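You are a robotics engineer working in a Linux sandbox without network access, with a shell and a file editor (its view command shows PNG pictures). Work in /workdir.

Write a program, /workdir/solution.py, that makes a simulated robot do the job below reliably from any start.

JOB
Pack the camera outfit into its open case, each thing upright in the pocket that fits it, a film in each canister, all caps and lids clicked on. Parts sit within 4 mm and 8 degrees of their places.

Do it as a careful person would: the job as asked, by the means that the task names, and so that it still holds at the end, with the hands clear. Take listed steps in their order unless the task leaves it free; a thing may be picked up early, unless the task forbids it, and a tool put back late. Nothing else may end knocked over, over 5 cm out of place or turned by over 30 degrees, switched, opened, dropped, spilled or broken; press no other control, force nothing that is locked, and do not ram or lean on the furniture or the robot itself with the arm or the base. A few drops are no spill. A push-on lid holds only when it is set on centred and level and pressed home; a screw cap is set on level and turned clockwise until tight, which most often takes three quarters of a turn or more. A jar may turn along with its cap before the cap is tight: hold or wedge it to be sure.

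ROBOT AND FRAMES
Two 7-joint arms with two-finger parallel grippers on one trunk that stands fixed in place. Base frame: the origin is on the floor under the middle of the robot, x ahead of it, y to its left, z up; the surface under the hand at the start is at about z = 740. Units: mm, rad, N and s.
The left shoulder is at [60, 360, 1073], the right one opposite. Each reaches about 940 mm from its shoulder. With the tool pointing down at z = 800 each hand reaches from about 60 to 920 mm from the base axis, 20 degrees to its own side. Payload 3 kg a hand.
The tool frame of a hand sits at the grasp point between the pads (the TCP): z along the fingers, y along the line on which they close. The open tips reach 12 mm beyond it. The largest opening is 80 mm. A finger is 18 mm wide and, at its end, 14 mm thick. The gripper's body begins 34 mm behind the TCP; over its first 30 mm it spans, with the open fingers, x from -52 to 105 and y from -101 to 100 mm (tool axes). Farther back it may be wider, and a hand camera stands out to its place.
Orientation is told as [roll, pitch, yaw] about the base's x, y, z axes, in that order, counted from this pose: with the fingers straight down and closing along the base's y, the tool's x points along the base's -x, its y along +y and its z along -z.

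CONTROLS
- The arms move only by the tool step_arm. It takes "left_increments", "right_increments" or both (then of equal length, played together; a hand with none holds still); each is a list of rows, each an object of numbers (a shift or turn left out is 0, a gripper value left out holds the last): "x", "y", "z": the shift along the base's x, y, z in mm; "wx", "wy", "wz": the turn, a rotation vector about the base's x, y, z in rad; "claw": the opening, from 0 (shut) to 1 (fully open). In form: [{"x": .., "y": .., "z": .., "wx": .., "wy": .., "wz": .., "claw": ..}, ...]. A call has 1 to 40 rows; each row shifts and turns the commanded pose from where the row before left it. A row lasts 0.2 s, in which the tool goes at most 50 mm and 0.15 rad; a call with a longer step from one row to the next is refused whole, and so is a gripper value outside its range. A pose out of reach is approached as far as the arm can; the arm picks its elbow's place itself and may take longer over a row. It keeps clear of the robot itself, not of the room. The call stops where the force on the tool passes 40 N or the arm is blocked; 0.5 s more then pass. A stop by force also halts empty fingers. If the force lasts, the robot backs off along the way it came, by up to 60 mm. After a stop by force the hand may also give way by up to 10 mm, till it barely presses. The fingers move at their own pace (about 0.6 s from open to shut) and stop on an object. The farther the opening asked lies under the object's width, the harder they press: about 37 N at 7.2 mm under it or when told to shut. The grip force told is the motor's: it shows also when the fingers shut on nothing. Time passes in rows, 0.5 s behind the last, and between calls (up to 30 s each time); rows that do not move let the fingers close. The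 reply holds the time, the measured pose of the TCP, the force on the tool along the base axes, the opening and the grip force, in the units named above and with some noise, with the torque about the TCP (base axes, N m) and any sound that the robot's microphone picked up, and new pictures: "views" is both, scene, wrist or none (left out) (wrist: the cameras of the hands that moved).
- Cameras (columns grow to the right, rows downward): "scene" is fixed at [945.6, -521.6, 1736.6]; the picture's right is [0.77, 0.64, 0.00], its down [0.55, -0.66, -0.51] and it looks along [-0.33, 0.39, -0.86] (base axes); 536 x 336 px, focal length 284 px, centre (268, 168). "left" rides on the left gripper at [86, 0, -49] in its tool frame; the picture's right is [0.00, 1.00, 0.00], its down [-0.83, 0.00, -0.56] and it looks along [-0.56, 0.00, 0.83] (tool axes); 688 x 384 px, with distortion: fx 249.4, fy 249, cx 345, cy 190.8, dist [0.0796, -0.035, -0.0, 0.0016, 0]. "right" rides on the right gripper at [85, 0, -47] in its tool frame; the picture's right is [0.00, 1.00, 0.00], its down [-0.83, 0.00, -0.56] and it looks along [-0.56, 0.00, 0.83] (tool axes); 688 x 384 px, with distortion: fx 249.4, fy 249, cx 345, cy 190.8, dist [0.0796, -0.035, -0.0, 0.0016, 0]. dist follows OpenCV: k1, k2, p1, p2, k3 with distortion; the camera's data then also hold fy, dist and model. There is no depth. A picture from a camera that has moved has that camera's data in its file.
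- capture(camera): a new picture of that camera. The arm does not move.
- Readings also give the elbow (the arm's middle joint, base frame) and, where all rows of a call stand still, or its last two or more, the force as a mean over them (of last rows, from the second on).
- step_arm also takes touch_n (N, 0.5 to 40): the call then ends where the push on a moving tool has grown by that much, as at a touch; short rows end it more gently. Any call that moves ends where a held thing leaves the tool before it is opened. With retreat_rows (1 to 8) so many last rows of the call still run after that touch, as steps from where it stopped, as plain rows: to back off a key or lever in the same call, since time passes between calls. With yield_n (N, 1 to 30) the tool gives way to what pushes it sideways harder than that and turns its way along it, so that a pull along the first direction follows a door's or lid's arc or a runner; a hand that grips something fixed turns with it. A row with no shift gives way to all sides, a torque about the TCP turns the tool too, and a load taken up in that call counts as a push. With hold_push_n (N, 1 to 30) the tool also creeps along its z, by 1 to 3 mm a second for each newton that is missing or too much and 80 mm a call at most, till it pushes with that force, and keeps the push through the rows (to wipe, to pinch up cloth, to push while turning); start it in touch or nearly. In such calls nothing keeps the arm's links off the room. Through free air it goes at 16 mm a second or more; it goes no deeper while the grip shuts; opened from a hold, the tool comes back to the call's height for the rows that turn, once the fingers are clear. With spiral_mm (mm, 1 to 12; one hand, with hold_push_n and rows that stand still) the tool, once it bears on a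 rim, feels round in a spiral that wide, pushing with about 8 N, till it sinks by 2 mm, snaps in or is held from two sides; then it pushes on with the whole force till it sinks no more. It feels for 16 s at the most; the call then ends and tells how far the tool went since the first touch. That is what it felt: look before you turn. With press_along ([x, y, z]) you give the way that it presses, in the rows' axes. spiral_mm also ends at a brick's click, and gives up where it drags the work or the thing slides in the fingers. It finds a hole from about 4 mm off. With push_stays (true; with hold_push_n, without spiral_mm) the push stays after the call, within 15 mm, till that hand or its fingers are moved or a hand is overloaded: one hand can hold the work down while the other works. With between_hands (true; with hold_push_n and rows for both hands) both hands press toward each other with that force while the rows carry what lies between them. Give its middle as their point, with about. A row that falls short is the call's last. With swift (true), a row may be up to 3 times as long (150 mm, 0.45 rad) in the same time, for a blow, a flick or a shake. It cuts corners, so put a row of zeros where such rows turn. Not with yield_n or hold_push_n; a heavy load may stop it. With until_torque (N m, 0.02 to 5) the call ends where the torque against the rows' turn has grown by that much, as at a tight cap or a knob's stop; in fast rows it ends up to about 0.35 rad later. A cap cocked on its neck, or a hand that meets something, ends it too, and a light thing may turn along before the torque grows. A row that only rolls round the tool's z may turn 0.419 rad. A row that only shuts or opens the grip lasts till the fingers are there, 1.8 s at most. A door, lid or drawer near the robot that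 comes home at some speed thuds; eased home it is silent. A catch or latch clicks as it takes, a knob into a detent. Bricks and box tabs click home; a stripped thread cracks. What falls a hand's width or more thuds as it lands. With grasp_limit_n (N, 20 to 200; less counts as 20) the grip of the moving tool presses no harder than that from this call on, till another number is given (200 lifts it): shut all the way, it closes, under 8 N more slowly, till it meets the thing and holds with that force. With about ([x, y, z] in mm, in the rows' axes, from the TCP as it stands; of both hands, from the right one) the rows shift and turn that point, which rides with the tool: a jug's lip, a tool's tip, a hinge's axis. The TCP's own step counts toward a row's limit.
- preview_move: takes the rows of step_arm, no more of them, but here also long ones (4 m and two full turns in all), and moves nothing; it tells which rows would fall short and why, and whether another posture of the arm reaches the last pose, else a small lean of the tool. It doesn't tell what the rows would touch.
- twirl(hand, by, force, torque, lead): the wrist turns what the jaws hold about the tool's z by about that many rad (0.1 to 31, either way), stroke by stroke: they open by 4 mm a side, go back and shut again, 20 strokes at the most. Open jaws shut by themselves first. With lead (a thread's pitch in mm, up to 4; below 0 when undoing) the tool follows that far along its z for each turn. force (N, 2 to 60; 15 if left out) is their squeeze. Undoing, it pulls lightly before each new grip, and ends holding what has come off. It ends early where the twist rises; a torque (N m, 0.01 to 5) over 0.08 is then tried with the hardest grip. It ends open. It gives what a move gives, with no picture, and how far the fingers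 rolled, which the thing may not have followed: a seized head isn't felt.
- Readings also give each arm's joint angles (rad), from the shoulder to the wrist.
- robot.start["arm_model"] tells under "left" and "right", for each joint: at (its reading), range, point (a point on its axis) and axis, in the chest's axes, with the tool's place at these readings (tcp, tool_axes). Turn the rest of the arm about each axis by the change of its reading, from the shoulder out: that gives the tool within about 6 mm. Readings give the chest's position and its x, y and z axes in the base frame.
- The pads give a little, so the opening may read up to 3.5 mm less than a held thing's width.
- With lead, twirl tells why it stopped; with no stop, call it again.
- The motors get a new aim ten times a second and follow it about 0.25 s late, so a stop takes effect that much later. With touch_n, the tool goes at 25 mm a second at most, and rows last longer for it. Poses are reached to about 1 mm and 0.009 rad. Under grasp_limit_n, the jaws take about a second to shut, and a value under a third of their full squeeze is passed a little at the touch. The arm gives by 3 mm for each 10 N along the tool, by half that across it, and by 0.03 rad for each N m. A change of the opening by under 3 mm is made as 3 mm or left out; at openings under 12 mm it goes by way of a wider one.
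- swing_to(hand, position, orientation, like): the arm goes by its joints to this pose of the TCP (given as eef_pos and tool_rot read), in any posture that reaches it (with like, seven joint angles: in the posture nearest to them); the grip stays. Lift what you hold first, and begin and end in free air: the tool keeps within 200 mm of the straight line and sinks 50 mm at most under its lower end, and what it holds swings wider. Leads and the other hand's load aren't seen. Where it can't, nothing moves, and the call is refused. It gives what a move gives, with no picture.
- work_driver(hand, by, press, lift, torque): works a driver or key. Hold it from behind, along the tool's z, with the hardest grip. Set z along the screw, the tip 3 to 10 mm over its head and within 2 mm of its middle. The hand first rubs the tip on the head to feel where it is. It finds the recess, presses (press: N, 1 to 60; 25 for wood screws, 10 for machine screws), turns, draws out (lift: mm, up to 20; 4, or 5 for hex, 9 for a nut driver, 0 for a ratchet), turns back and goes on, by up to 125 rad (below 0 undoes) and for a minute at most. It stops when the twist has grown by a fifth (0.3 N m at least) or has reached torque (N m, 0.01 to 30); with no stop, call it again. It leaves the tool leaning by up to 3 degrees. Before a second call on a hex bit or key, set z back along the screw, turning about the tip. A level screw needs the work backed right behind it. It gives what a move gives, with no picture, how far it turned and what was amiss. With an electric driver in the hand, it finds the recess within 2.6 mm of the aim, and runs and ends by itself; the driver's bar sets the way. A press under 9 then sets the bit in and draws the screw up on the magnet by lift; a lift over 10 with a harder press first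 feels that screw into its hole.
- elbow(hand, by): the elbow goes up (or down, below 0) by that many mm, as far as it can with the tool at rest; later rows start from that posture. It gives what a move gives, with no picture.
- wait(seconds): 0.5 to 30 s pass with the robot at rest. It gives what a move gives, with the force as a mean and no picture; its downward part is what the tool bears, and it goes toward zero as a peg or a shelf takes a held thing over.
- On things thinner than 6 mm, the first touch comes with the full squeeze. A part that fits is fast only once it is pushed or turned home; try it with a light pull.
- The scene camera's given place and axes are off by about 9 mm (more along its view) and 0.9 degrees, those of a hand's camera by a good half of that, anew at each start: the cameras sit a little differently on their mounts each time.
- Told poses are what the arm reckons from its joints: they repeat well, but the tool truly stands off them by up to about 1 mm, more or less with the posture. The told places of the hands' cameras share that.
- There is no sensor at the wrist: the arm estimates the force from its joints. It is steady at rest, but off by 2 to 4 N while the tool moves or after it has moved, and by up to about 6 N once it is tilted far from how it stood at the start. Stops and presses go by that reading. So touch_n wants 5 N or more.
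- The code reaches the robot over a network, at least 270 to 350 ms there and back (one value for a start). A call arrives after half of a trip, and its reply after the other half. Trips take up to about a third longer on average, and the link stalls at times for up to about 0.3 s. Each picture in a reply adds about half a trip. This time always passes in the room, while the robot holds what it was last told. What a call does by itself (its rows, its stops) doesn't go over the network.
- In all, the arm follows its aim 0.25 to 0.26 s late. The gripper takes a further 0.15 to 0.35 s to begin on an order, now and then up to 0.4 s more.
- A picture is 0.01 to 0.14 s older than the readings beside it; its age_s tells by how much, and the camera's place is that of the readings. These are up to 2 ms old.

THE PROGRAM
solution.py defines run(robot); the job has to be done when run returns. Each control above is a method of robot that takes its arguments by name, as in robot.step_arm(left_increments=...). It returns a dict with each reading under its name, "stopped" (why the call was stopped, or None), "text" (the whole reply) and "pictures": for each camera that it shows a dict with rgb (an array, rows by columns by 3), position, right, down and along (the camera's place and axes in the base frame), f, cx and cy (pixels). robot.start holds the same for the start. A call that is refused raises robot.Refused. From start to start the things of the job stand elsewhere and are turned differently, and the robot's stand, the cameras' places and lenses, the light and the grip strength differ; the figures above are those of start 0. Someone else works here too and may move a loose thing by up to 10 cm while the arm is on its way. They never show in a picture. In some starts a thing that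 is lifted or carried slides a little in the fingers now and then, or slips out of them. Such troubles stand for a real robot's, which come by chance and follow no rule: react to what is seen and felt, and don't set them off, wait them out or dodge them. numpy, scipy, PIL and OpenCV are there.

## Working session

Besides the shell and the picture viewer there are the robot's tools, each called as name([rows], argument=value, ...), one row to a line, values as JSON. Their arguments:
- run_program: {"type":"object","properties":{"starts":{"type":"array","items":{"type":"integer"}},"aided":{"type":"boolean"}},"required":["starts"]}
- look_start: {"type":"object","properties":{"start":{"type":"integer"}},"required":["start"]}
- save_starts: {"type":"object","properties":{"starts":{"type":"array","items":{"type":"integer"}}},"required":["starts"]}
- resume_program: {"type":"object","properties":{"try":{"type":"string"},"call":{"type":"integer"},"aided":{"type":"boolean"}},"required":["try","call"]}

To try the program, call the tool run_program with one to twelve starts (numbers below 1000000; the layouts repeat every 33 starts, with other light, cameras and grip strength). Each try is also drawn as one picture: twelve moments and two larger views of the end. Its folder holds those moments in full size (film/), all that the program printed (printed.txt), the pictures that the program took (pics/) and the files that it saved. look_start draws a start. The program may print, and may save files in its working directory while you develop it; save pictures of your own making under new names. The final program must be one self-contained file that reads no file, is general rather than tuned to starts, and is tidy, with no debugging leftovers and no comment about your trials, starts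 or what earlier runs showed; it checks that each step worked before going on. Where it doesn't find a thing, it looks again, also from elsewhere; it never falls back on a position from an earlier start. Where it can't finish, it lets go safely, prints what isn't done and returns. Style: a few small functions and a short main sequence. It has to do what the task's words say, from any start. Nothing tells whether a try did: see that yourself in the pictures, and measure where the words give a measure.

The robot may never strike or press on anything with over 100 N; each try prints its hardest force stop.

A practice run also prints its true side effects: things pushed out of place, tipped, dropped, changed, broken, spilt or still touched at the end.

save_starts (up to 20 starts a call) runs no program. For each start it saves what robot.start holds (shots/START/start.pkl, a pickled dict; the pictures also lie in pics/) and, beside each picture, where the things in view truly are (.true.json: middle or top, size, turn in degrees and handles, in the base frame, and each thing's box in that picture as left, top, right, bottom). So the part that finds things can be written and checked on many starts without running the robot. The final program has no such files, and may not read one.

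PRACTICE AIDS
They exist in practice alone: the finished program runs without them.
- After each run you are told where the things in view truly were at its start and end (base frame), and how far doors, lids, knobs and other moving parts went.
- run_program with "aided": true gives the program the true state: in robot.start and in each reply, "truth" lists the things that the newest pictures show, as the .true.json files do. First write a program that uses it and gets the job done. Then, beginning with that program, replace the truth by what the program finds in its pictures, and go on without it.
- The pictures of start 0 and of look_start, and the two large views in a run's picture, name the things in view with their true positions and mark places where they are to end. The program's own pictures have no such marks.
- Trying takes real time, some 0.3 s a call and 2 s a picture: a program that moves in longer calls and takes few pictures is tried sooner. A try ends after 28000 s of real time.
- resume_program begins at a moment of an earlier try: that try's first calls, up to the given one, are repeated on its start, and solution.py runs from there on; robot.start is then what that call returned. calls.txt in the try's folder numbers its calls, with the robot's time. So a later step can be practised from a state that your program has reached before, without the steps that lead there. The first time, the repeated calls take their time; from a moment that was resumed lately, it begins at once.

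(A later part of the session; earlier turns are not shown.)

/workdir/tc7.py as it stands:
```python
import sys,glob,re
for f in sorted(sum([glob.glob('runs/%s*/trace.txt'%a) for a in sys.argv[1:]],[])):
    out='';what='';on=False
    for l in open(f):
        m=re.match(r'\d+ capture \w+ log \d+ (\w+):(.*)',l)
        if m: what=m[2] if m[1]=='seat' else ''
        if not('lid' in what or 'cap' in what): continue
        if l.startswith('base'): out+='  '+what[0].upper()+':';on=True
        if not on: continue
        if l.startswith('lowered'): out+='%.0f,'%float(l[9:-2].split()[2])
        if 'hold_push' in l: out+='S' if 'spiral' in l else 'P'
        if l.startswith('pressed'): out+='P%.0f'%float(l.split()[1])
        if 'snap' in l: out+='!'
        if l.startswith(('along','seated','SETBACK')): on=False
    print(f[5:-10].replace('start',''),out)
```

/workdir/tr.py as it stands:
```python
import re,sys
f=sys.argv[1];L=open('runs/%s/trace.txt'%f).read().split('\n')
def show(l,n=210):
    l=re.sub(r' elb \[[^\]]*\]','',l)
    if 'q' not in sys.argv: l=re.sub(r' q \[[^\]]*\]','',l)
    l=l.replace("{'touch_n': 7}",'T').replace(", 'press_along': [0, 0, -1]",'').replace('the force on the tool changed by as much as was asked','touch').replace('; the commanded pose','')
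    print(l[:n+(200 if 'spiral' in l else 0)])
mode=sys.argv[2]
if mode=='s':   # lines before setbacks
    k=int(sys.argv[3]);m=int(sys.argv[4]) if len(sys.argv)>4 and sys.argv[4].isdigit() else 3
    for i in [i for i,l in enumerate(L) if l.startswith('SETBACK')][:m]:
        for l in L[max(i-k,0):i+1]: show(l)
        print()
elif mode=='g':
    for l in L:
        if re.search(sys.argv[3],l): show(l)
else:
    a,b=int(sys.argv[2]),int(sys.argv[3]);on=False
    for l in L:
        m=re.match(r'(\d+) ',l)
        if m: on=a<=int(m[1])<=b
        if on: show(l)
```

run_program(starts=[152,156,157,158,159,160,161,162,163,164], aided=true)

```text
start 152: the program ran to its end; ended at 453 s after 206 calls; force stops 0; side effects: none; picture: runs/025_start152/film.png
truly, at the start (base frame, mm): film camera middle [626.0, 385.0, 783.0], turned 37.0 degrees; light meter middle [630.0, 548.0, 776.0], turned 134.0 degrees; flash unit middle [737.0, 425.0, 781.0], turned 87.0 degrees; short lens middle [483.0, 485.0, 762.0], turned -4.0 degrees; medium lens middle [479.0, 342.0, 770.0], turned -35.0 degrees; long lens middle [831.0, 516.0, 784.0], turned -127.0 degrees; film canister middle [895.0, -46.0, 766.0], turned 106.0 degrees; film roll middle [610.0, -428.0, 763.0], turned 80.0 degrees; film canister middle [819.0, -291.0, 766.0], turned 174.0 degrees; film roll middle [619.0, -208.0, 763.0], turned -50.0 degrees; film canister middle [668.0, -354.0, 766.0], turned -146.0 degrees; film roll middle [470.0, -116.0, 763.0], turned 95.0 degrees; small lens cap middle [879.0, -158.0, 746.0], turned 42.0 degrees; medium lens cap middle [698.0, -498.0, 746.0], turned -159.0 degrees; large lens cap middle [725.0, -257.0, 746.0], turned 108.0 degrees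; canister lid middle [538.0, -499.0, 745.0], turned 36.0 degrees
truly, at the end (base frame, mm): film camera middle [425.0, 370.0, 783.0], turned 72.0 degrees; light meter middle [630.0, 548.0, 776.0], turned 134.0 degrees; flash unit middle [733.0, 491.0, 781.0], turned 87.0 degrees; short lens middle [483.0, 485.0, 762.0], turned -4.0 degrees; medium lens middle [397.0, 204.0, 770.0], turned -58.0 degrees; long lens middle [831.0, 516.0, 784.0], turned -127.0 degrees; film canister middle [951.0, -112.0, 767.0], turned 107.0 degrees; film roll middle [610.0, -428.0, 763.0], turned 80.0 degrees; film canister middle [819.0, -291.0, 766.0], turned 174.0 degrees; film roll middle [619.0, -208.0, 763.0], turned -50.0 degrees; film canister middle [668.0, -354.0, 766.0], turned -146.0 degrees; film roll middle [470.0, -116.0, 763.0], turned 95.0 degrees; small lens cap middle [755.0, -351.0, 746.0], turned -129.0 degrees; medium lens cap middle [698.0, -498.0, 746.0], turned -159.0 degrees; large lens cap middle [725.0, -257.0, 746.0], turned 108.0 degrees; canister lid middle [538.0, -499.0, 745.0], turned 36.0 degrees
setback: the canister is not where it was
setback: found no way to the things behind the lid
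setback: found no way to the things behind the lid
setback: found no way to the things behind the lid
setback: found no way to the things behind the lid
setback: found no way to the things behind the lid
setback: found no way to the things behind the lid
setback: found no way to the things behind the lid
not packed: canister, film, canister lid, canister, film, canister lid, canister, film, canister lid, short lens, small lens cap, medium lens, medium lens cap, long lens, large lens cap, camera, flash unit, light meter

start 156: the program ran to its end; ended at 1170 s after 608 calls; force stops 0; side effects: none; picture: runs/025_start156/film.png
truly, at the start (base frame, mm): film camera middle [614.0, 243.0, 783.0], turned -8.0 degrees; light meter middle [627.0, 435.0, 776.0], turned 15.0 degrees; flash unit middle [787.0, 376.0, 781.0], turned 129.0 degrees; short lens middle [385.0, 187.0, 762.0], turned -33.0 degrees; medium lens middle [705.0, 405.0, 770.0], turned 174.0 degrees; long lens middle [610.0, 348.0, 784.0], turned 120.0 degrees; film canister middle [951.0, -397.0, 766.0], turned 170.0 degrees; film roll middle [559.0, -430.0, 763.0], turned 128.0 degrees; film canister middle [634.0, -397.0, 766.0], turned -160.0 degrees; film roll middle [888.0, -189.0, 763.0], turned 170.0 degrees; film canister middle [536.0, -343.0, 766.0], turned 20.0 degrees; film roll middle [447.0, -456.0, 763.0], turned -29.0 degrees; small lens cap middle [784.0, -324.0, 746.0], turned -164.0 degrees; medium lens cap middle [618.0, -312.0, 746.0], turned -78.0 degrees; large lens cap middle [461.0, -359.0, 746.0], turned -103.0 degrees; canister lid middle [445.0, -147.0, 745.0], turned 166.0 degrees
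truly, at the end (base frame, mm): film camera middle [701.0, 74.0, 795.0], turned -90.0 degrees; light meter middle [608.0, 126.0, 788.0], turned -90.0 degrees; flash unit middle [608.0, 65.0, 793.0], turned 90.0 degrees; short lens middle [607.0, -151.0, 774.0], turned -33.0 degrees; medium lens middle [699.0, -139.0, 782.0], turned 134.0 degrees; long lens middle [699.0, -50.0, 796.0], turned 110.0 degrees; film canister middle [608.0, 2.0, 778.0], turned 124.0 degrees; film canister middle [606.0, -97.0, 778.0], turned -125.0 degrees; film canister middle [607.0, -46.0, 778.0], turned 44.0 degrees; small lens cap middle [607.0, -151.0, 794.0], turned -141.0 degrees; medium lens cap middle [699.0, -139.0, 810.0], turned -75.0 degrees; large lens cap middle [699.0, -50.0, 838.0], turned -92.0 degrees; canister lid middle [608.0, 2.0, 804.0], turned 108.0 degrees; canister lid middle [606.0, -97.0, 804.0], turned -85.0 degrees; canister lid middle [607.0, -46.0, 804.0], turned 161.0 degrees
setback: the canister lid did not go home
all packed

start 157: the program ran to its end; ended at 2192 s after 1124 calls; force stops 0; side effects: none; picture: runs/025_start157/film.png
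truly, at the start (base frame, mm): film camera middle [373.0, 162.0, 783.0], turned -42.0 degrees; light meter middle [745.0, 217.0, 776.0], turned 122.0 degrees; flash unit middle [804.0, 283.0, 781.0], turned -176.0 degrees; short lens middle [441.0, 32.0, 762.0], turned -56.0 degrees; medium lens middle [807.0, 504.0, 770.0], turned 147.0 degrees; long lens middle [619.0, 353.0, 784.0], turned 16.0 degrees; film canister middle [790.0, -232.0, 766.0], turned 160.0 degrees; film roll middle [893.0, -239.0, 763.0], turned -71.0 degrees; film canister middle [739.0, -380.0, 766.0], turned -44.0 degrees; film roll middle [683.0, -259.0, 763.0], turned 3.0 degrees; film canister middle [398.0, -416.0, 766.0], turned 72.0 degrees; film roll middle [553.0, -255.0, 763.0], turned -21.0 degrees; small lens cap middle [936.0, -327.0, 746.0], turned -105.0 degrees; medium lens cap middle [455.0, -285.0, 746.0], turned -135.0 degrees; large lens cap middle [576.0, -392.0, 746.0], turned 142.0 degrees; canister lid middle [612.0, -254.0, 745.0], turned 117.0 degrees
truly, at the end (base frame, mm): film camera middle [701.0, 74.0, 795.0], turned -90.0 degrees; light meter middle [608.0, 125.0, 788.0], turned 90.0 degrees; flash unit middle [609.0, 65.0, 793.0], turned -90.0 degrees; short lens middle [607.0, -151.0, 774.0], turned -45.0 degrees; medium lens middle [699.0, -139.0, 782.0], turned 93.0 degrees; long lens middle [699.0, -50.0, 796.0], turned 5.0 degrees; film canister middle [608.0, 2.0, 778.0], turned 159.0 degrees; film canister middle [609.0, -97.0, 778.0], turned 9.0 degrees; film canister middle [608.0, -46.0, 778.0], turned 106.0 degrees; small lens cap middle [607.0, -151.0, 794.0], turned 30.0 degrees; medium lens cap middle [699.0, -139.0, 810.0], turned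 -135.0 degrees; large lens cap middle [699.0, -50.0, 838.0], turned 175.0 degrees; canister lid middle [608.0, -46.0, 804.0], turned 116.0 degrees; canister lid middle [608.0, 2.0, 804.0], turned 72.0 degrees; canister lid middle [609.0, -97.0, 804.0], turned -60.0 degrees
setback: the light meter slipped
setback: the film slipped
setback: the flash unit slipped
setback: the film slipped
setback: the fallen light meter slipped
setback: the fallen light meter slipped
setback: the canister is not where it was
setback: the canister lid did not go home
setback: the small lens cap did not go home
setback: the small lens cap did not go home
setback: the large lens cap did not go home
setback: the camera slipped
all packed

start 158: the program ran to its end; ended at 2482 s after 1301 calls; force stops 0; side effects: outfit film is still touched; picture: runs/025_start158/film.png
truly, at the start (base frame, mm): film camera middle [641.0, 346.0, 783.0], turned -175.0 degrees; light meter middle [589.0, 538.0, 776.0], turned -89.0 degrees; flash unit middle [886.0, 276.0, 781.0], turned 73.0 degrees; short lens middle [609.0, 419.0, 762.0], turned 78.0 degrees; medium lens middle [526.0, 323.0, 770.0], turned 86.0 degrees; long lens middle [404.0, 79.0, 784.0], turned -165.0 degrees; film canister middle [836.0, -165.0, 766.0], turned 138.0 degrees; film roll middle [422.0, -307.0, 763.0], turned 102.0 degrees; film canister middle [859.0, -253.0, 766.0], turned 161.0 degrees; film roll middle [571.0, -222.0, 763.0], turned 166.0 degrees; film canister middle [694.0, -210.0, 766.0], turned -121.0 degrees; film roll middle [758.0, -208.0, 763.0], turned -79.0 degrees; small lens cap middle [868.0, -329.0, 746.0], turned -155.0 degrees; medium lens cap middle [455.0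, -176.0, 746.0], turned -75.0 degrees; large lens cap middle [586.0, -435.0, 746.0], turned 33.0 degrees; canister lid middle [463.0, -58.0, 745.0], turned 59.0 degrees
truly, at the end (base frame, mm): film camera middle [641.0, 346.0, 783.0], turned -175.0 degrees; light meter middle [589.0, 538.0, 776.0], turned -89.0 degrees; flash unit middle [494.0, -470.0, 781.0], turned 90.0 degrees; short lens middle [609.0, 419.0, 762.0], turned 78.0 degrees; medium lens middle [526.0, 323.0, 770.0], turned 86.0 degrees; long lens middle [349.0, -156.0, 784.0], turned 172.0 degrees; film canister middle [836.0, -165.0, 766.0], turned 138.0 degrees; film canister middle [608.0, 54.0, 779.0], turned 115.0 degrees; film roll middle [609.0, 56.0, 883.0], turned -169.0 degrees; film canister middle [608.0, 5.0, 778.0], turned -99.0 degrees; film roll middle [780.0, -277.0, 763.0], turned -90.0 degrees; small lens cap middle [868.0, -329.0, 746.0], turned -155.0 degrees; medium lens cap middle [455.0, -176.0, 746.0], turned -75.0 degrees; large lens cap middle [586.0, -435.0, 746.0], turned 33.0 degrees; canister lid middle [474.0, -208.0, 752.0], turned 43.0 degrees; canister lid middle [608.0, 5.0, 804.0], turned 154.0 degrees
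setback: the canister lid slipped
setback: the flash unit slipped
f.look())
                 ~~~~~~~~~^^
  File "solution.py", line 830, in look
    return View(self.robot.capture(camera=self.side)["pictures"][self.side], self)
                ~~~~~~~~~~~~~~~~~~^^^^^^^^^^^^^^^^^^
  File "solution.py", line 1407, in call
    if self.n > 1300: raise SystemError('too many calls')
                      ^^^^^^^^^^^^^^^^^^^^^^^^^^^^^^^^^^^
SystemError: too many calls

start 159: the program ran to its end; ended at 1352 s after 702 calls; force stops 1, the hardest at 40 N; side effects: none; picture: runs/025_start159/film.png
truly, at the start (base frame, mm): film camera middle [769.0, 397.0, 783.0], turned 130.0 degrees; light meter middle [450.0, 66.0, 776.0], turned 148.0 degrees; flash unit middle [882.0, 181.0, 781.0], turned 113.0 degrees; short lens middle [546.0, 178.0, 762.0], turned -20.0 degrees; medium lens middle [640.0, 113.0, 770.0], turned 20.0 degrees; long lens middle [672.0, 236.0, 784.0], turned -27.0 degrees; film canister middle [471.0, -342.0, 766.0], turned -150.0 degrees; film roll middle [659.0, -547.0, 763.0], turned 145.0 degrees; film canister middle [836.0, -463.0, 766.0], turned 37.0 degrees; film roll middle [557.0, -561.0, 763.0], turned -84.0 degrees; film canister middle [873.0, -562.0, 766.0], turned -170.0 degrees; film roll middle [549.0, -352.0, 763.0], turned 123.0 degrees; small lens cap middle [602.0, -413.0, 746.0], turned 5.0 degrees; medium lens cap middle [393.0, -448.0, 746.0], turned -129.0 degrees; large lens cap middle [833.0, -320.0, 746.0], turned -41.0 degrees; canister lid middle [845.0, -203.0, 745.0], turned 146.0 degrees
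truly, at the end (base frame, mm): film camera middle [697.0, -25.0, 795.0], turned -89.0 degrees; light meter middle [603.0, 24.0, 788.0], turned 91.0 degrees; flash unit middle [604.0, -36.0, 793.0], turned -89.0 degrees; short lens middle [607.0, -250.0, 774.0], turned 158.0 degrees; medium lens middle [699.0, -239.0, 782.0], turned -93.0 degrees; long lens middle [697.0, -151.0, 796.0], turned -141.0 degrees; film canister middle [604.0, -148.0, 778.0], turned -141.0 degrees; film canister middle [607.0, -198.0, 778.0], turned 72.0 degrees; film canister middle [604.0, -97.0, 778.0], turned 125.0 degrees; small lens cap middle [607.0, -250.0, 794.0], turned 41.0 degrees; medium lens cap middle [699.0, -239.0, 810.0], turned 150.0 degrees; large lens cap middle [697.0, -151.0, 838.0], turned -30.0 degrees; canister lid middle [604.0, -97.0, 804.0], turned -92.0 degrees; canister lid middle [604.0, -148.0, 804.0], turned -94.0 degrees; canister lid middle [607.0, -198.0, 804.0], turned 33.0 degrees
setback: the canister lid is not where it was
setback: the medium lens cap did not go home
setback: the medium lens cap did not go home
setback: the large lens cap did not go home
all packed

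start 160: the program ran to its end; ended at 1270 s after 675 calls; force stops 0; side effects: none; picture: runs/025_start160/film.png
truly, at the start (base frame, mm): film camera middle [468.0, 380.0, 783.0], turned -94.0 degrees; light meter middle [605.0, 120.0, 776.0], turned 84.0 degrees; flash unit middle [587.0, 171.0, 781.0], turned -95.0 degrees; short lens middle [548.0, 287.0, 762.0], turned 8.0 degrees; medium lens middle [834.0, 362.0, 770.0], turned 1.0 degrees; long lens middle [757.0, 153.0, 784.0], turned -35.0 degrees; film canister middle [442.0, -455.0, 766.0], turned -119.0 degrees; film roll middle [439.0, -212.0, 763.0], turned -150.0 degrees; film canister middle [922.0, -238.0, 766.0], turned -111.0 degrees; film roll middle [584.0, -418.0, 763.0], turned -35.0 degrees; film canister middle [524.0, -638.0, 766.0], turned 43.0 degrees; film roll middle [880.0, -360.0, 763.0], turned -101.0 degrees; small lens cap middle [626.0, -516.0, 746.0], turned 24.0 degrees; medium lens cap middle [773.0, -637.0, 746.0], turned 1.0 degrees; large lens cap middle [414.0, -277.0, 746.0], turned -5.0 degrees; canister lid middle [856.0, -558.0, 745.0], turned -29.0 degrees
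truly, at the end (base frame, mm): film camera middle [701.0, -29.0, 795.0], turned -90.0 degrees; light meter middle [608.0, 23.0, 788.0], turned 90.0 degrees; flash unit middle [608.0, -37.0, 793.0], turned -90.0 degrees; short lens middle [607.0, -253.0, 774.0], turned 147.0 degrees; medium lens middle [698.0, -241.0, 782.0], turned -129.0 degrees; long lens middle [699.0, -152.0, 796.0], turned -151.0 degrees; film canister middle [608.0, -99.0, 778.0], turned -80.0 degrees; film canister middle [606.0, -149.0, 778.0], turned 169.0 degrees; film canister middle [607.0, -197.0, 778.0], turned 92.0 degrees; small lens cap middle [607.0, -253.0, 794.0], turned 62.0 degrees; medium lens cap middle [698.0, -241.0, 810.0], turned 26.0 degrees; large lens cap middle [699.0, -152.0, 838.0], turned -5.0 degrees; canister lid middle [606.0, -149.0, 804.0], turned -121.0 degrees; canister lid middle [607.0, -197.0, 804.0], turned -108.0 degrees; canister lid middle [608.0, -99.0, 804.0], turned -146.0 degrees
setback: the canister lid is not where it was
setback: the small lens cap did not go home
all packed

start 161: the program ran to its end; ended at 1594 s after 831 calls; force stops 0; side effects: none; picture: runs/025_start161/film.png
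truly, at the start (base frame, mm): film camera middle [606.0, 300.0, 783.0], turned -79.0 degrees; light meter middle [509.0, 224.0, 776.0], turned -154.0 degrees; flash unit middle [488.0, 427.0, 781.0], turned 17.0 degrees; short lens middle [696.0, 249.0, 762.0], turned 144.0 degrees; medium lens middle [729.0, 413.0, 770.0], turned -161.0 degrees; long lens middle [834.0, 302.0, 784.0], turned -121.0 degrees; film canister middle [442.0, -233.0, 766.0], turned 89.0 degrees; film roll middle [583.0, -254.0, 763.0], turned -126.0 degrees; film canister middle [636.0, -376.0, 766.0], turned -2.0 degrees; film roll middle [933.0, -219.0, 763.0], turned 97.0 degrees; film canister middle [956.0, -308.0, 766.0], turned -119.0 degrees; film roll middle [657.0, -449.0, 763.0], turned 56.0 degrees; small lens cap middle [333.0, -169.0, 746.0], turned 33.0 degrees; medium lens cap middle [816.0, -237.0, 746.0], turned 83.0 degrees; large lens cap middle [430.0, 51.0, 746.0], turned -29.0 degrees; canister lid middle [437.0, -89.0, 745.0], turned 138.0 degrees
truly, at the end (base frame, mm): film camera middle [700.0, 73.0, 795.0], turned -90.0 degrees; light meter middle [608.0, 126.0, 788.0], turned 90.0 degrees; flash unit middle [609.0, 66.0, 793.0], turned 90.0 degrees; short lens middle [608.0, -151.0, 774.0], turned 122.0 degrees; medium lens middle [701.0, -140.0, 782.0], turned 154.0 degrees; long lens middle [700.0, -51.0, 796.0], turned -121.0 degrees; film canister middle [609.0, 4.0, 778.0], turned 79.0 degrees; film canister middle [609.0, -95.0, 778.0], turned 33.0 degrees; film canister middle [609.0, -46.0, 778.0], turned 168.0 degrees; small lens cap middle [608.0, -151.0, 794.0], turned 37.0 degrees; medium lens cap middle [701.0, -140.0, 810.0], turned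 37.0 degrees; large lens cap middle [700.0, -51.0, 838.0], turned -10.0 degrees; canister lid middle [609.0, 4.0, 804.0], turned 46.0 degrees; canister lid middle [609.0, -46.0, 804.0], turned 90.0 degrees; canister lid middle [609.0, -95.0, 804.0], turned -87.0 degrees
setback: the canister slipped
setback: the canister slipped
setback: the fallen canister lay the other way round
setback: the canister lid did not go home
setback: the small lens cap is not where it was
setback: the medium lens cap did not go home
setback: the large lens cap did not go home
all packed

start 162: the program ran to its end; ended at 1493 s after 778 calls; force stops 0; side effects: none; picture: runs/025_start162/film.png
truly, at the start (base frame, mm): film camera middle [725.0, 371.0, 783.0], turned 77.0 degrees; light meter middle [426.0, 288.0, 776.0], turned -92.0 degrees; flash unit middle [668.0, 501.0, 781.0], turned 128.0 degrees; short lens middle [624.0, 386.0, 762.0], turned -49.0 degrees; medium lens middle [491.0, 470.0, 770.0], turned 95.0 degrees; long lens middle [916.0, 266.0, 784.0], turned -24.0 degrees; film canister middle [758.0, -279.0, 766.0], turned 150.0 degrees; film roll middle [636.0, -324.0, 763.0], turned -97.0 degrees; film canister middle [792.0, -206.0, 766.0], turned 148.0 degrees; film roll middle [736.0, -469.0, 763.0], turned 75.0 degrees; film canister middle [702.0, -133.0, 766.0], turned 82.0 degrees; film roll middle [652.0, -235.0, 763.0], turned 88.0 degrees; small lens cap middle [758.0, -374.0, 746.0], turned 135.0 degrees; medium lens cap middle [588.0, -164.0, 746.0], turned 20.0 degrees; large lens cap middle [451.0, -343.0, 746.0], turned -170.0 degrees; canister lid middle [440.0, -146.0, 745.0], turned 124.0 degrees
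truly, at the end (base frame, mm): film camera middle [701.0, 171.0, 795.0], turned -90.0 degrees; light meter middle [609.0, 224.0, 788.0], turned -90.0 degrees; flash unit middle [608.0, 165.0, 793.0], turned 90.0 degrees; short lens middle [609.0, -51.0, 774.0], turned -61.0 degrees; medium lens middle [702.0, -40.0, 782.0], turned 67.0 degrees; long lens middle [701.0, 48.0, 796.0], turned 44.0 degrees; film canister middle [609.0, 2.0, 778.0], turned -170.0 degrees; small lens cap middle [609.0, -51.0, 794.0], turned 157.0 degrees; medium lens cap middle [702.0, -40.0, 810.0], turned 13.0 degrees; large lens cap middle [701.0, 48.0, 838.0], turned -159.0 degrees; canister lid middle [608.0, 53.0, 804.0], turned 55.0 degrees; canister lid middle [609.0, 2.0, 804.0], turned 42.0 degrees; canister lid middle [609.0, 101.0, 804.0], turned 140.0 degrees
setback: the canister lid did not go home
setback: the canister lid did not go home
setback: the film is not where it was
setback: the canister lid did not go home
setback: the small lens cap did not go home
setback: the small lens cap did not go home
setback: the large lens cap did not go home
all packed

start 163: the program ran to its end; ended at 1813 s after 915 calls; force stops 0; side effects: none; picture: runs/025_start163/film.png
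truly, at the start (base frame, mm): film camera middle [631.0, 362.0, 783.0], turned 161.0 degrees; light meter middle [839.0, 320.0, 776.0], turned 52.0 degrees; flash unit middle [889.0, 506.0, 781.0], turned 140.0 degrees; short lens middle [529.0, 555.0, 762.0], turned 174.0 degrees; medium lens middle [343.0, 235.0, 770.0], turned 148.0 degrees; long lens middle [478.0, 421.0, 784.0], turned 100.0 degrees; film canister middle [765.0, -147.0, 766.0], turned -67.0 degrees; film roll middle [428.0, -52.0, 763.0], turned -179.0 degrees; film canister middle [666.0, -441.0, 766.0], turned -157.0 degrees; film roll middle [891.0, -43.0, 763.0], turned -107.0 degrees; film canister middle [857.0, -155.0, 766.0], turned 30.0 degrees; film roll middle [446.0, -180.0, 763.0], turned -132.0 degrees; small lens cap middle [532.0, -172.0, 746.0], turned -32.0 degrees; medium lens cap middle [559.0, -423.0, 746.0], turned -112.0 degrees; large lens cap middle [657.0, -315.0, 746.0], turned -110.0 degrees; canister lid middle [833.0, -262.0, 745.0], turned -39.0 degrees
truly, at the end (base frame, mm): film camera middle [713.0, 422.0, 783.0], turned 127.0 degrees; light meter middle [781.0, 565.0, 776.0], turned 52.0 degrees; flash unit middle [889.0, 506.0, 781.0], turned 140.0 degrees; short lens middle [607.0, -53.0, 774.0], turned 135.0 degrees; medium lens middle [699.0, -40.0, 782.0], turned 15.0 degrees; long lens middle [698.0, 47.0, 796.0], turned 78.0 degrees; film canister middle [608.0, 53.0, 778.0], turned -42.0 degrees; film canister middle [606.0, 1.0, 778.0], turned -122.0 degrees; film canister middle [607.0, 102.0, 778.0], turned 29.0 degrees; small lens cap middle [607.0, -53.0, 794.0], turned -20.0 degrees; medium lens cap middle [699.0, -40.0, 810.0], turned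 -98.0 degrees; large lens cap middle [467.0, -11.0, 746.0], turned -129.0 degrees; canister lid middle [606.0, 1.0, 804.0], turned -17.0 degrees; canister lid middle [607.0, 102.0, 804.0], turned -128.0 degrees; canister lid middle [608.0, 53.0, 804.0], turned 146.0 degrees
setback: the long lens slid in the fingers
setback: the canister lid did not go home
setback: the canister lid did not go home
setback: the short lens slipped
setback: the large lens cap did not go home
setback: the large lens cap does not stand where it was put
setback: the large lens cap did not go home
setback: the upturned large lens cap slipped
setback: the large lens cap did not go home
setback: the large lens cap did not go home
setback: the large lens cap did not go home
setback: the large lens cap did not go home
not packed: large lens cap, camera, flash unit, light meter

start 164: the program ran to its end; ended at 1679 s after 825 calls; force stops 1, the hardest at 66 N; side effects: none; picture: runs/025_start164/film.png
truly, at the start (base frame, mm): film camera middle [671.0, 252.0, 783.0], turned -89.0 degrees; light meter middle [463.0, 231.0, 776.0], turned -12.0 degrees; flash unit middle [520.0, 390.0, 781.0], turned 99.0 degrees; short lens middle [780.0, 237.0, 762.0], turned 144.0 degrees; medium lens middle [669.0, 407.0, 770.0], turned -44.0 degrees; long lens middle [931.0, 255.0, 784.0], turned -111.0 degrees; film canister middle [836.0, -245.0, 766.0], turned -106.0 degrees; film roll middle [644.0, -402.0, 763.0], turned -50.0 degrees; film canister middle [468.0, -314.0, 766.0], turned -141.0 degrees; film roll middle [812.0, -348.0, 763.0], turned 163.0 degrees; film canister middle [870.0, -447.0, 766.0], turned -131.0 degrees; film roll middle [744.0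, -379.0, 763.0], turned -30.0 degrees; small lens cap middle [680.0, -478.0, 746.0], turned -87.0 degrees; medium lens cap middle [530.0, -240.0, 746.0], turned 176.0 degrees; large lens cap middle [637.0, -320.0, 746.0], turned 41.0 degrees; canister lid middle [729.0, -246.0, 745.0], turned -91.0 degrees
truly, at the end (base frame, mm): film camera middle [634.0, 499.0, 783.0], turned -157.0 degrees; light meter middle [463.0, 231.0, 776.0], turned -12.0 degrees; flash unit middle [520.0, 390.0, 781.0], turned 99.0 degrees; short lens middle [707.0, -149.0, 774.0], turned 109.0 degrees; medium lens middle [799.0, -138.0, 782.0], turned 167.0 degrees; long lens middle [931.0, 255.0, 784.0], turned -111.0 degrees; film canister middle [709.0, -44.0, 778.0], turned -84.0 degrees; film canister middle [709.0, -94.0, 778.0], turned -121.0 degrees; film canister middle [708.0, 6.0, 778.0], turned 170.0 degrees; small lens cap middle [707.0, -149.0, 794.0], turned -52.0 degrees; medium lens cap middle [799.0, -138.0, 810.0], turned 165.0 degrees; large lens cap middle [637.0, -320.0, 746.0], turned 41.0 degrees; canister lid middle [709.0, -44.0, 804.0], turned -80.0 degrees; canister lid middle [708.0, 6.0, 804.0], turned 160.0 degrees; canister lid middle [709.0, -94.0, 804.0], turned 86.0 degrees
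setback: the canister lid slipped
setback: the canister lid did not go home
setback: the canister lid did not go home
setback: the upturned canister lid slipped
setback: the canister lid did not go home
setback: the canister lid did not go home
setback: the canister lid slipped
setback: the canister lid did not go home
setback: the canister lid did not go home
setback: found no way to move the long lens
setback: found no way to move the long lens
setback: found no way to move the long lens
setback: found no way to move the long lens
setback: found no way to move the long lens
setback: found no way to move the long lens
setback: found no way to move the long lens
setback: found no way to move the long lens
not packed: long lens, large lens cap, camera, flash unit, light meter
```

```bash
cd /workdir; python3 tc7.py 025; grep -h -B8 "^along" runs/025*/trace.txt | grep -E "^along" | awk '{printf "%.2f/%.2f ", $2, $2-$3}'; echo; python3 tr.py 025_start158 g "^[A-Z]|^stock" | cut -c1-130 | head -60
```

```text
025_152 
025_156   C:5,!P-2  C:0,!P-3  C:4,  C:0,!P-0  S:7,!P-1  M:1,!P-2SP-2  L:7,!P1
025_157   C:3,!P-0  C:3,!P-3  C:5,  C:1,!P-0  S:1,  S:1,  S:1,!P-0SP0  M:7,!P-0SP-0  L:2,  L:1,!P0
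025_158   C:5,!P-2SP-1
025_159   C:3,!P-3SP-5  C:4,!P-3  C:5,!P-3  S:1,!P-0  M:1,  M:1,  M:1,!P-0  L:1,  L:1,!P-0
025_160   C:2,!P-1  C:6,!P1  C:2,!P0  S:2,  S:2,!P0SP0  M:7,!P1SP1  L:2,!P0
025_161   C:4,!P-3  C:2,!P-1  C:6,  C:1,!P-2  S:2,!P0  M:6,  M:4,!P0  L:1,  L:1,!P-0SP-0
025_162   C:6,P4S!P-1  C:4,  C:6,  C:3,!P0  C:6,  C:2,!P0SP-0  S:7,  S:2,  S:2,!P0  M:2,!P1SP0  L:7,  L:2,!P0
025_163   C:2,  C:5,P3S!P-1  C:3,!P-1SP-4  C:0,  C:1,!P-2  S:6,!P-1SP-1  M:0,!P-2  L:1,  L:5,  L:1,  L:8,  L:1,  L:7,
025_164   C:1,  C:6,P4SP3  C:5,P4SP2  C:0,!P-1  C:4,!P-1  C:5,  C:1,  C:7,P7SP6  C:0,!P-2  S:1,!P-1  M:1,!P-1
0.14/-0.07 0.70/0.66 -0.10/0.08 -0.20/-0.03 -0.32/-0.02 0.30/0.68 0.64/0.69 -0.38/-0.08 1.71/-0.01 2.48/0.13 -0.15/0.05 -0.17/0.12 -0.17/0.18 -0.19/-0.02 0.51/0.66 0.71/0.58 0.06/0.03 0.00/0.02 -0.32/-0.08 0.52/0.64 2.12/0.05 -0.33/0.01 -0.17/0.13 -0.25/0.00 1.94/-0.12 -0.17/0.01 -0.46/-0.03 0.51/0.71 -0.26/-0.13 -0.08/0.05 1.37/-0.02 0.28/0.06 0.35/0.67 -0.16/0.02 -0.15/0.03 -0.36/-0.14 -0.17/0.04 -0.40/0.02 -0.19/-0.00 -0.16/0.01 -0.21/-0.15 -0.08/0.08 0.05/-0.08 -0.21/-0.03 0.44/0.06 
stock [('canister lid', [572.0, -289.0]), ('canister', [859.0, -252.0]), ('large lens cap', [586.0, -435.0]), ('light meter', [588
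stock [('canister lid', [572.0, -289.0]), ('canister', [859.0, -252.0]), ('large lens cap', [586.0, -435.0]), ('light meter', [588
stock [('canister lid', [572.0, -289.0]), ('canister', [859.0, -252.0]), ('large lens cap', [586.0, -435.0]), ('light meter', [588
SLIDE ['flash unit'] [-180.    0.]
ASIDE canister lid [463. -58.] [ 492. -276.] right 0.0 6.0
SETBACK the canister lid slipped
stock [('canister lid', [572.0, -289.0]), ('canister', [859.0, -252.0]), ('large lens cap', [586.0, -435.0]), ('light meter', [588
stock [('canister lid', [572.0, -289.0]), ('canister', [859.0, -252.0]), ('large lens cap', [586.0, -435.0]), ('light meter', [588
SLIDE ['flash unit'] [-180.    0.]
ASIDE long lens [403.  79.] [ 348. -156.] left 0.0 6.0
stock [('canister lid', [572.0, -289.0]), ('canister', [859.0, -252.0]), ('large lens cap', [586.0, -435.0]), ('light meter', [588
stock [('canister lid', [572.0, -289.0]), ('canister', [859.0, -252.0]), ('large lens cap', [586.0, -435.0]), ('light meter', [588
SLIDE ['flash unit'] [178.71821171  -0.8578877 ]
ASIDE flash unit [886. 276.] [804. 396.] left 0.15 6.0
SETBACK the flash unit slipped
stock [('canister lid', [572.0, -289.0]), ('canister', [859.0, -252.0]), ('large lens cap', [586.0, -435.0]), ('light meter', [588
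stock [('canister lid', [572.0, -289.0]), ('canister', [859.0, -252.0]), ('large lens cap', [586.0, -435.0]), ('light meter', [588
SLIDE ['fallen flash unit'] [178.71821171  -0.8578877 ]
stock [('canister lid', [572.0, -289.0]), ('canister', [859.0, -252.0]), ('large lens cap', [586.0, -435.0]), ('light meter', [588
stock [('canister lid', [572.0, -289.0]), ('canister', [859.0, -252.0]), ('large lens cap', [586.0, -435.0]), ('light meter', [588
SLIDE ['fallen flash unit'] [-60. -70.]
ASIDE canister lid [ 719. -130.] [ 708. -300.] right 0.0 5.8
stock [('canister lid', [572.0, -289.0]), ('canister', [859.0, -252.0]), ('large lens cap', [586.0, -435.0]), ('light meter', [588
stock [('canister lid', [572.0, -289.0]), ('canister', [859.0, -252.0]), ('large lens cap', [586.0, -435.0]), ('light meter', [588
SLIDE ['fallen flash unit'] [62.4641706  67.26211682]
stock [('canister lid', [572.0, -289.0]), ('canister', [859.0, -252.0]), ('large lens cap', [586.0, -435.0]), ('light meter', [588
stock [('canister lid', [572.0, -289.0]), ('canister', [859.0, -252.0]), ('large lens cap', [586.0, -435.0]), ('light meter', [588
SLIDE ['fallen flash unit'] [-60. -70.]
stock [('canister lid', [572.0, -289.0]), ('canister', [859.0, -252.0]), ('large lens cap', [586.0, -435.0]), ('light meter', [588
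stock [('canister lid', [572.0, -289.0]), ('canister', [859.0, -252.0]), ('large lens cap', [586.0, -435.0]), ('light meter', [588
SLIDE ['fallen flash unit'] [62.64485682 66.43718661]
stock [('canister lid', [572.0, -289.0]), ('canister', [859.0, -252.0]), ('large lens cap', [586.0, -435.0]), ('light meter', [588
stock [('canister lid', [572.0, -289.0]), ('canister', [859.0, -252.0]), ('large lens cap', [586.0, -435.0]), ('light meter', [588
SLIDE ['fallen flash unit'] [-60. -70.]
stock [('canister lid', [572.0, -289.0]), ('canister', [859.0, -252.0]), ('large lens cap', [586.0, -435.0]), ('light meter', [588
stock [('canister lid', [572.0, -289.0]), ('canister', [859.0, -252.0]), ('large lens cap', [586.0, -435.0]), ('light meter', [588
SLIDE ['fallen flash unit'] [63.63633812 66.66728871]
stock [('canister lid', [572.0, -289.0]), ('canister', [859.0, -252.0]), ('large lens cap', [586.0, -435.0]), ('light meter', [588
stock [('canister lid', [572.0, -289.0]), ('canister', [859.0, -252.0]), ('large lens cap', [586.0, -435.0]), ('light meter', [588
SLIDE ['fallen flash unit'] [ -60. -140.]
ASIDE film [ 571. -222.] [ 492. -300.] right 0.0 6.0
ASIDE canister [ 693. -210.] [ 636. -348.] right 0.0 6.0
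ASIDE film [ 758. -208.] [ 780. -276.] right 0.0 6.0
stock [('canister lid', [572.0, -289.0]), ('canister', [859.0, -252.0]), ('large lens cap', [586.0, -435.0]), ('light meter', [588
stock [('canister lid', [572.0, -289.0]), ('canister', [859.0, -252.0]), ('large lens cap', [586.0, -435.0]), ('light meter', [588
SLIDE ['fallen flash unit'] [ 62.57739836 139.80731491]
ASIDE fallen flash unit [806. 296.] [804. 372.] left 0.0 6.0
stock [('canister lid', [572.0, -289.0]), ('canister', [859.0, -252.0]), ('large lens cap', [586.0, -435.0]), ('light meter', [588
stock [('canister lid', [572.0, -289.0]), ('canister', [859.0, -252.0]), ('large lens cap', [586.0, -435.0]), ('light meter', [588
RIGHT fallen flash unit [803.05 371.65 740.     0.     0.    -3.26]
stock [('canister lid', [572.0, -289.0]), ('canister', [859.0, -252.0]), ('large lens cap', [586.0, -435.0]), ('light meter', [588
stock [('canister lid', [572.0, -289.0]), ('canister', [859.0, -252.0]), ('large lens cap', [586.0, -435.0]), ('light meter', [588
PACK canister [ 634. -349.] right [46.  0.  0.  0.] 6.0 6.0
stock [('canister lid', [572.0, -289.0]), ('canister', [859.0, -252.0]), ('large lens cap', [586.0, -435.0]), ('light meter', [588
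stock [('canister lid', [572.0, -289.0]), ('canister', [859.0, -252.0]), ('large lens cap', [586.0, -435.0]), ('light meter', [588
PACK film [ 421. -307.] right [45.  0.  0.  0.] 6.0 5.1
stock [('canister lid', [572.0, -289.0]), ('canister', [859.0, -252.0]), ('large lens cap', [586.0, -435.0]), ('light meter', [588
stock [('canister lid', [572.0, -289.0]), ('canister', [859.0, -252.0]), ('large lens cap', [586.0, -435.0]), ('light meter', [588
PACK canister lid [ 709. -298.] right [14.5  0.   0.   0. ] 6.0 6.0
DEAF canister lid
```

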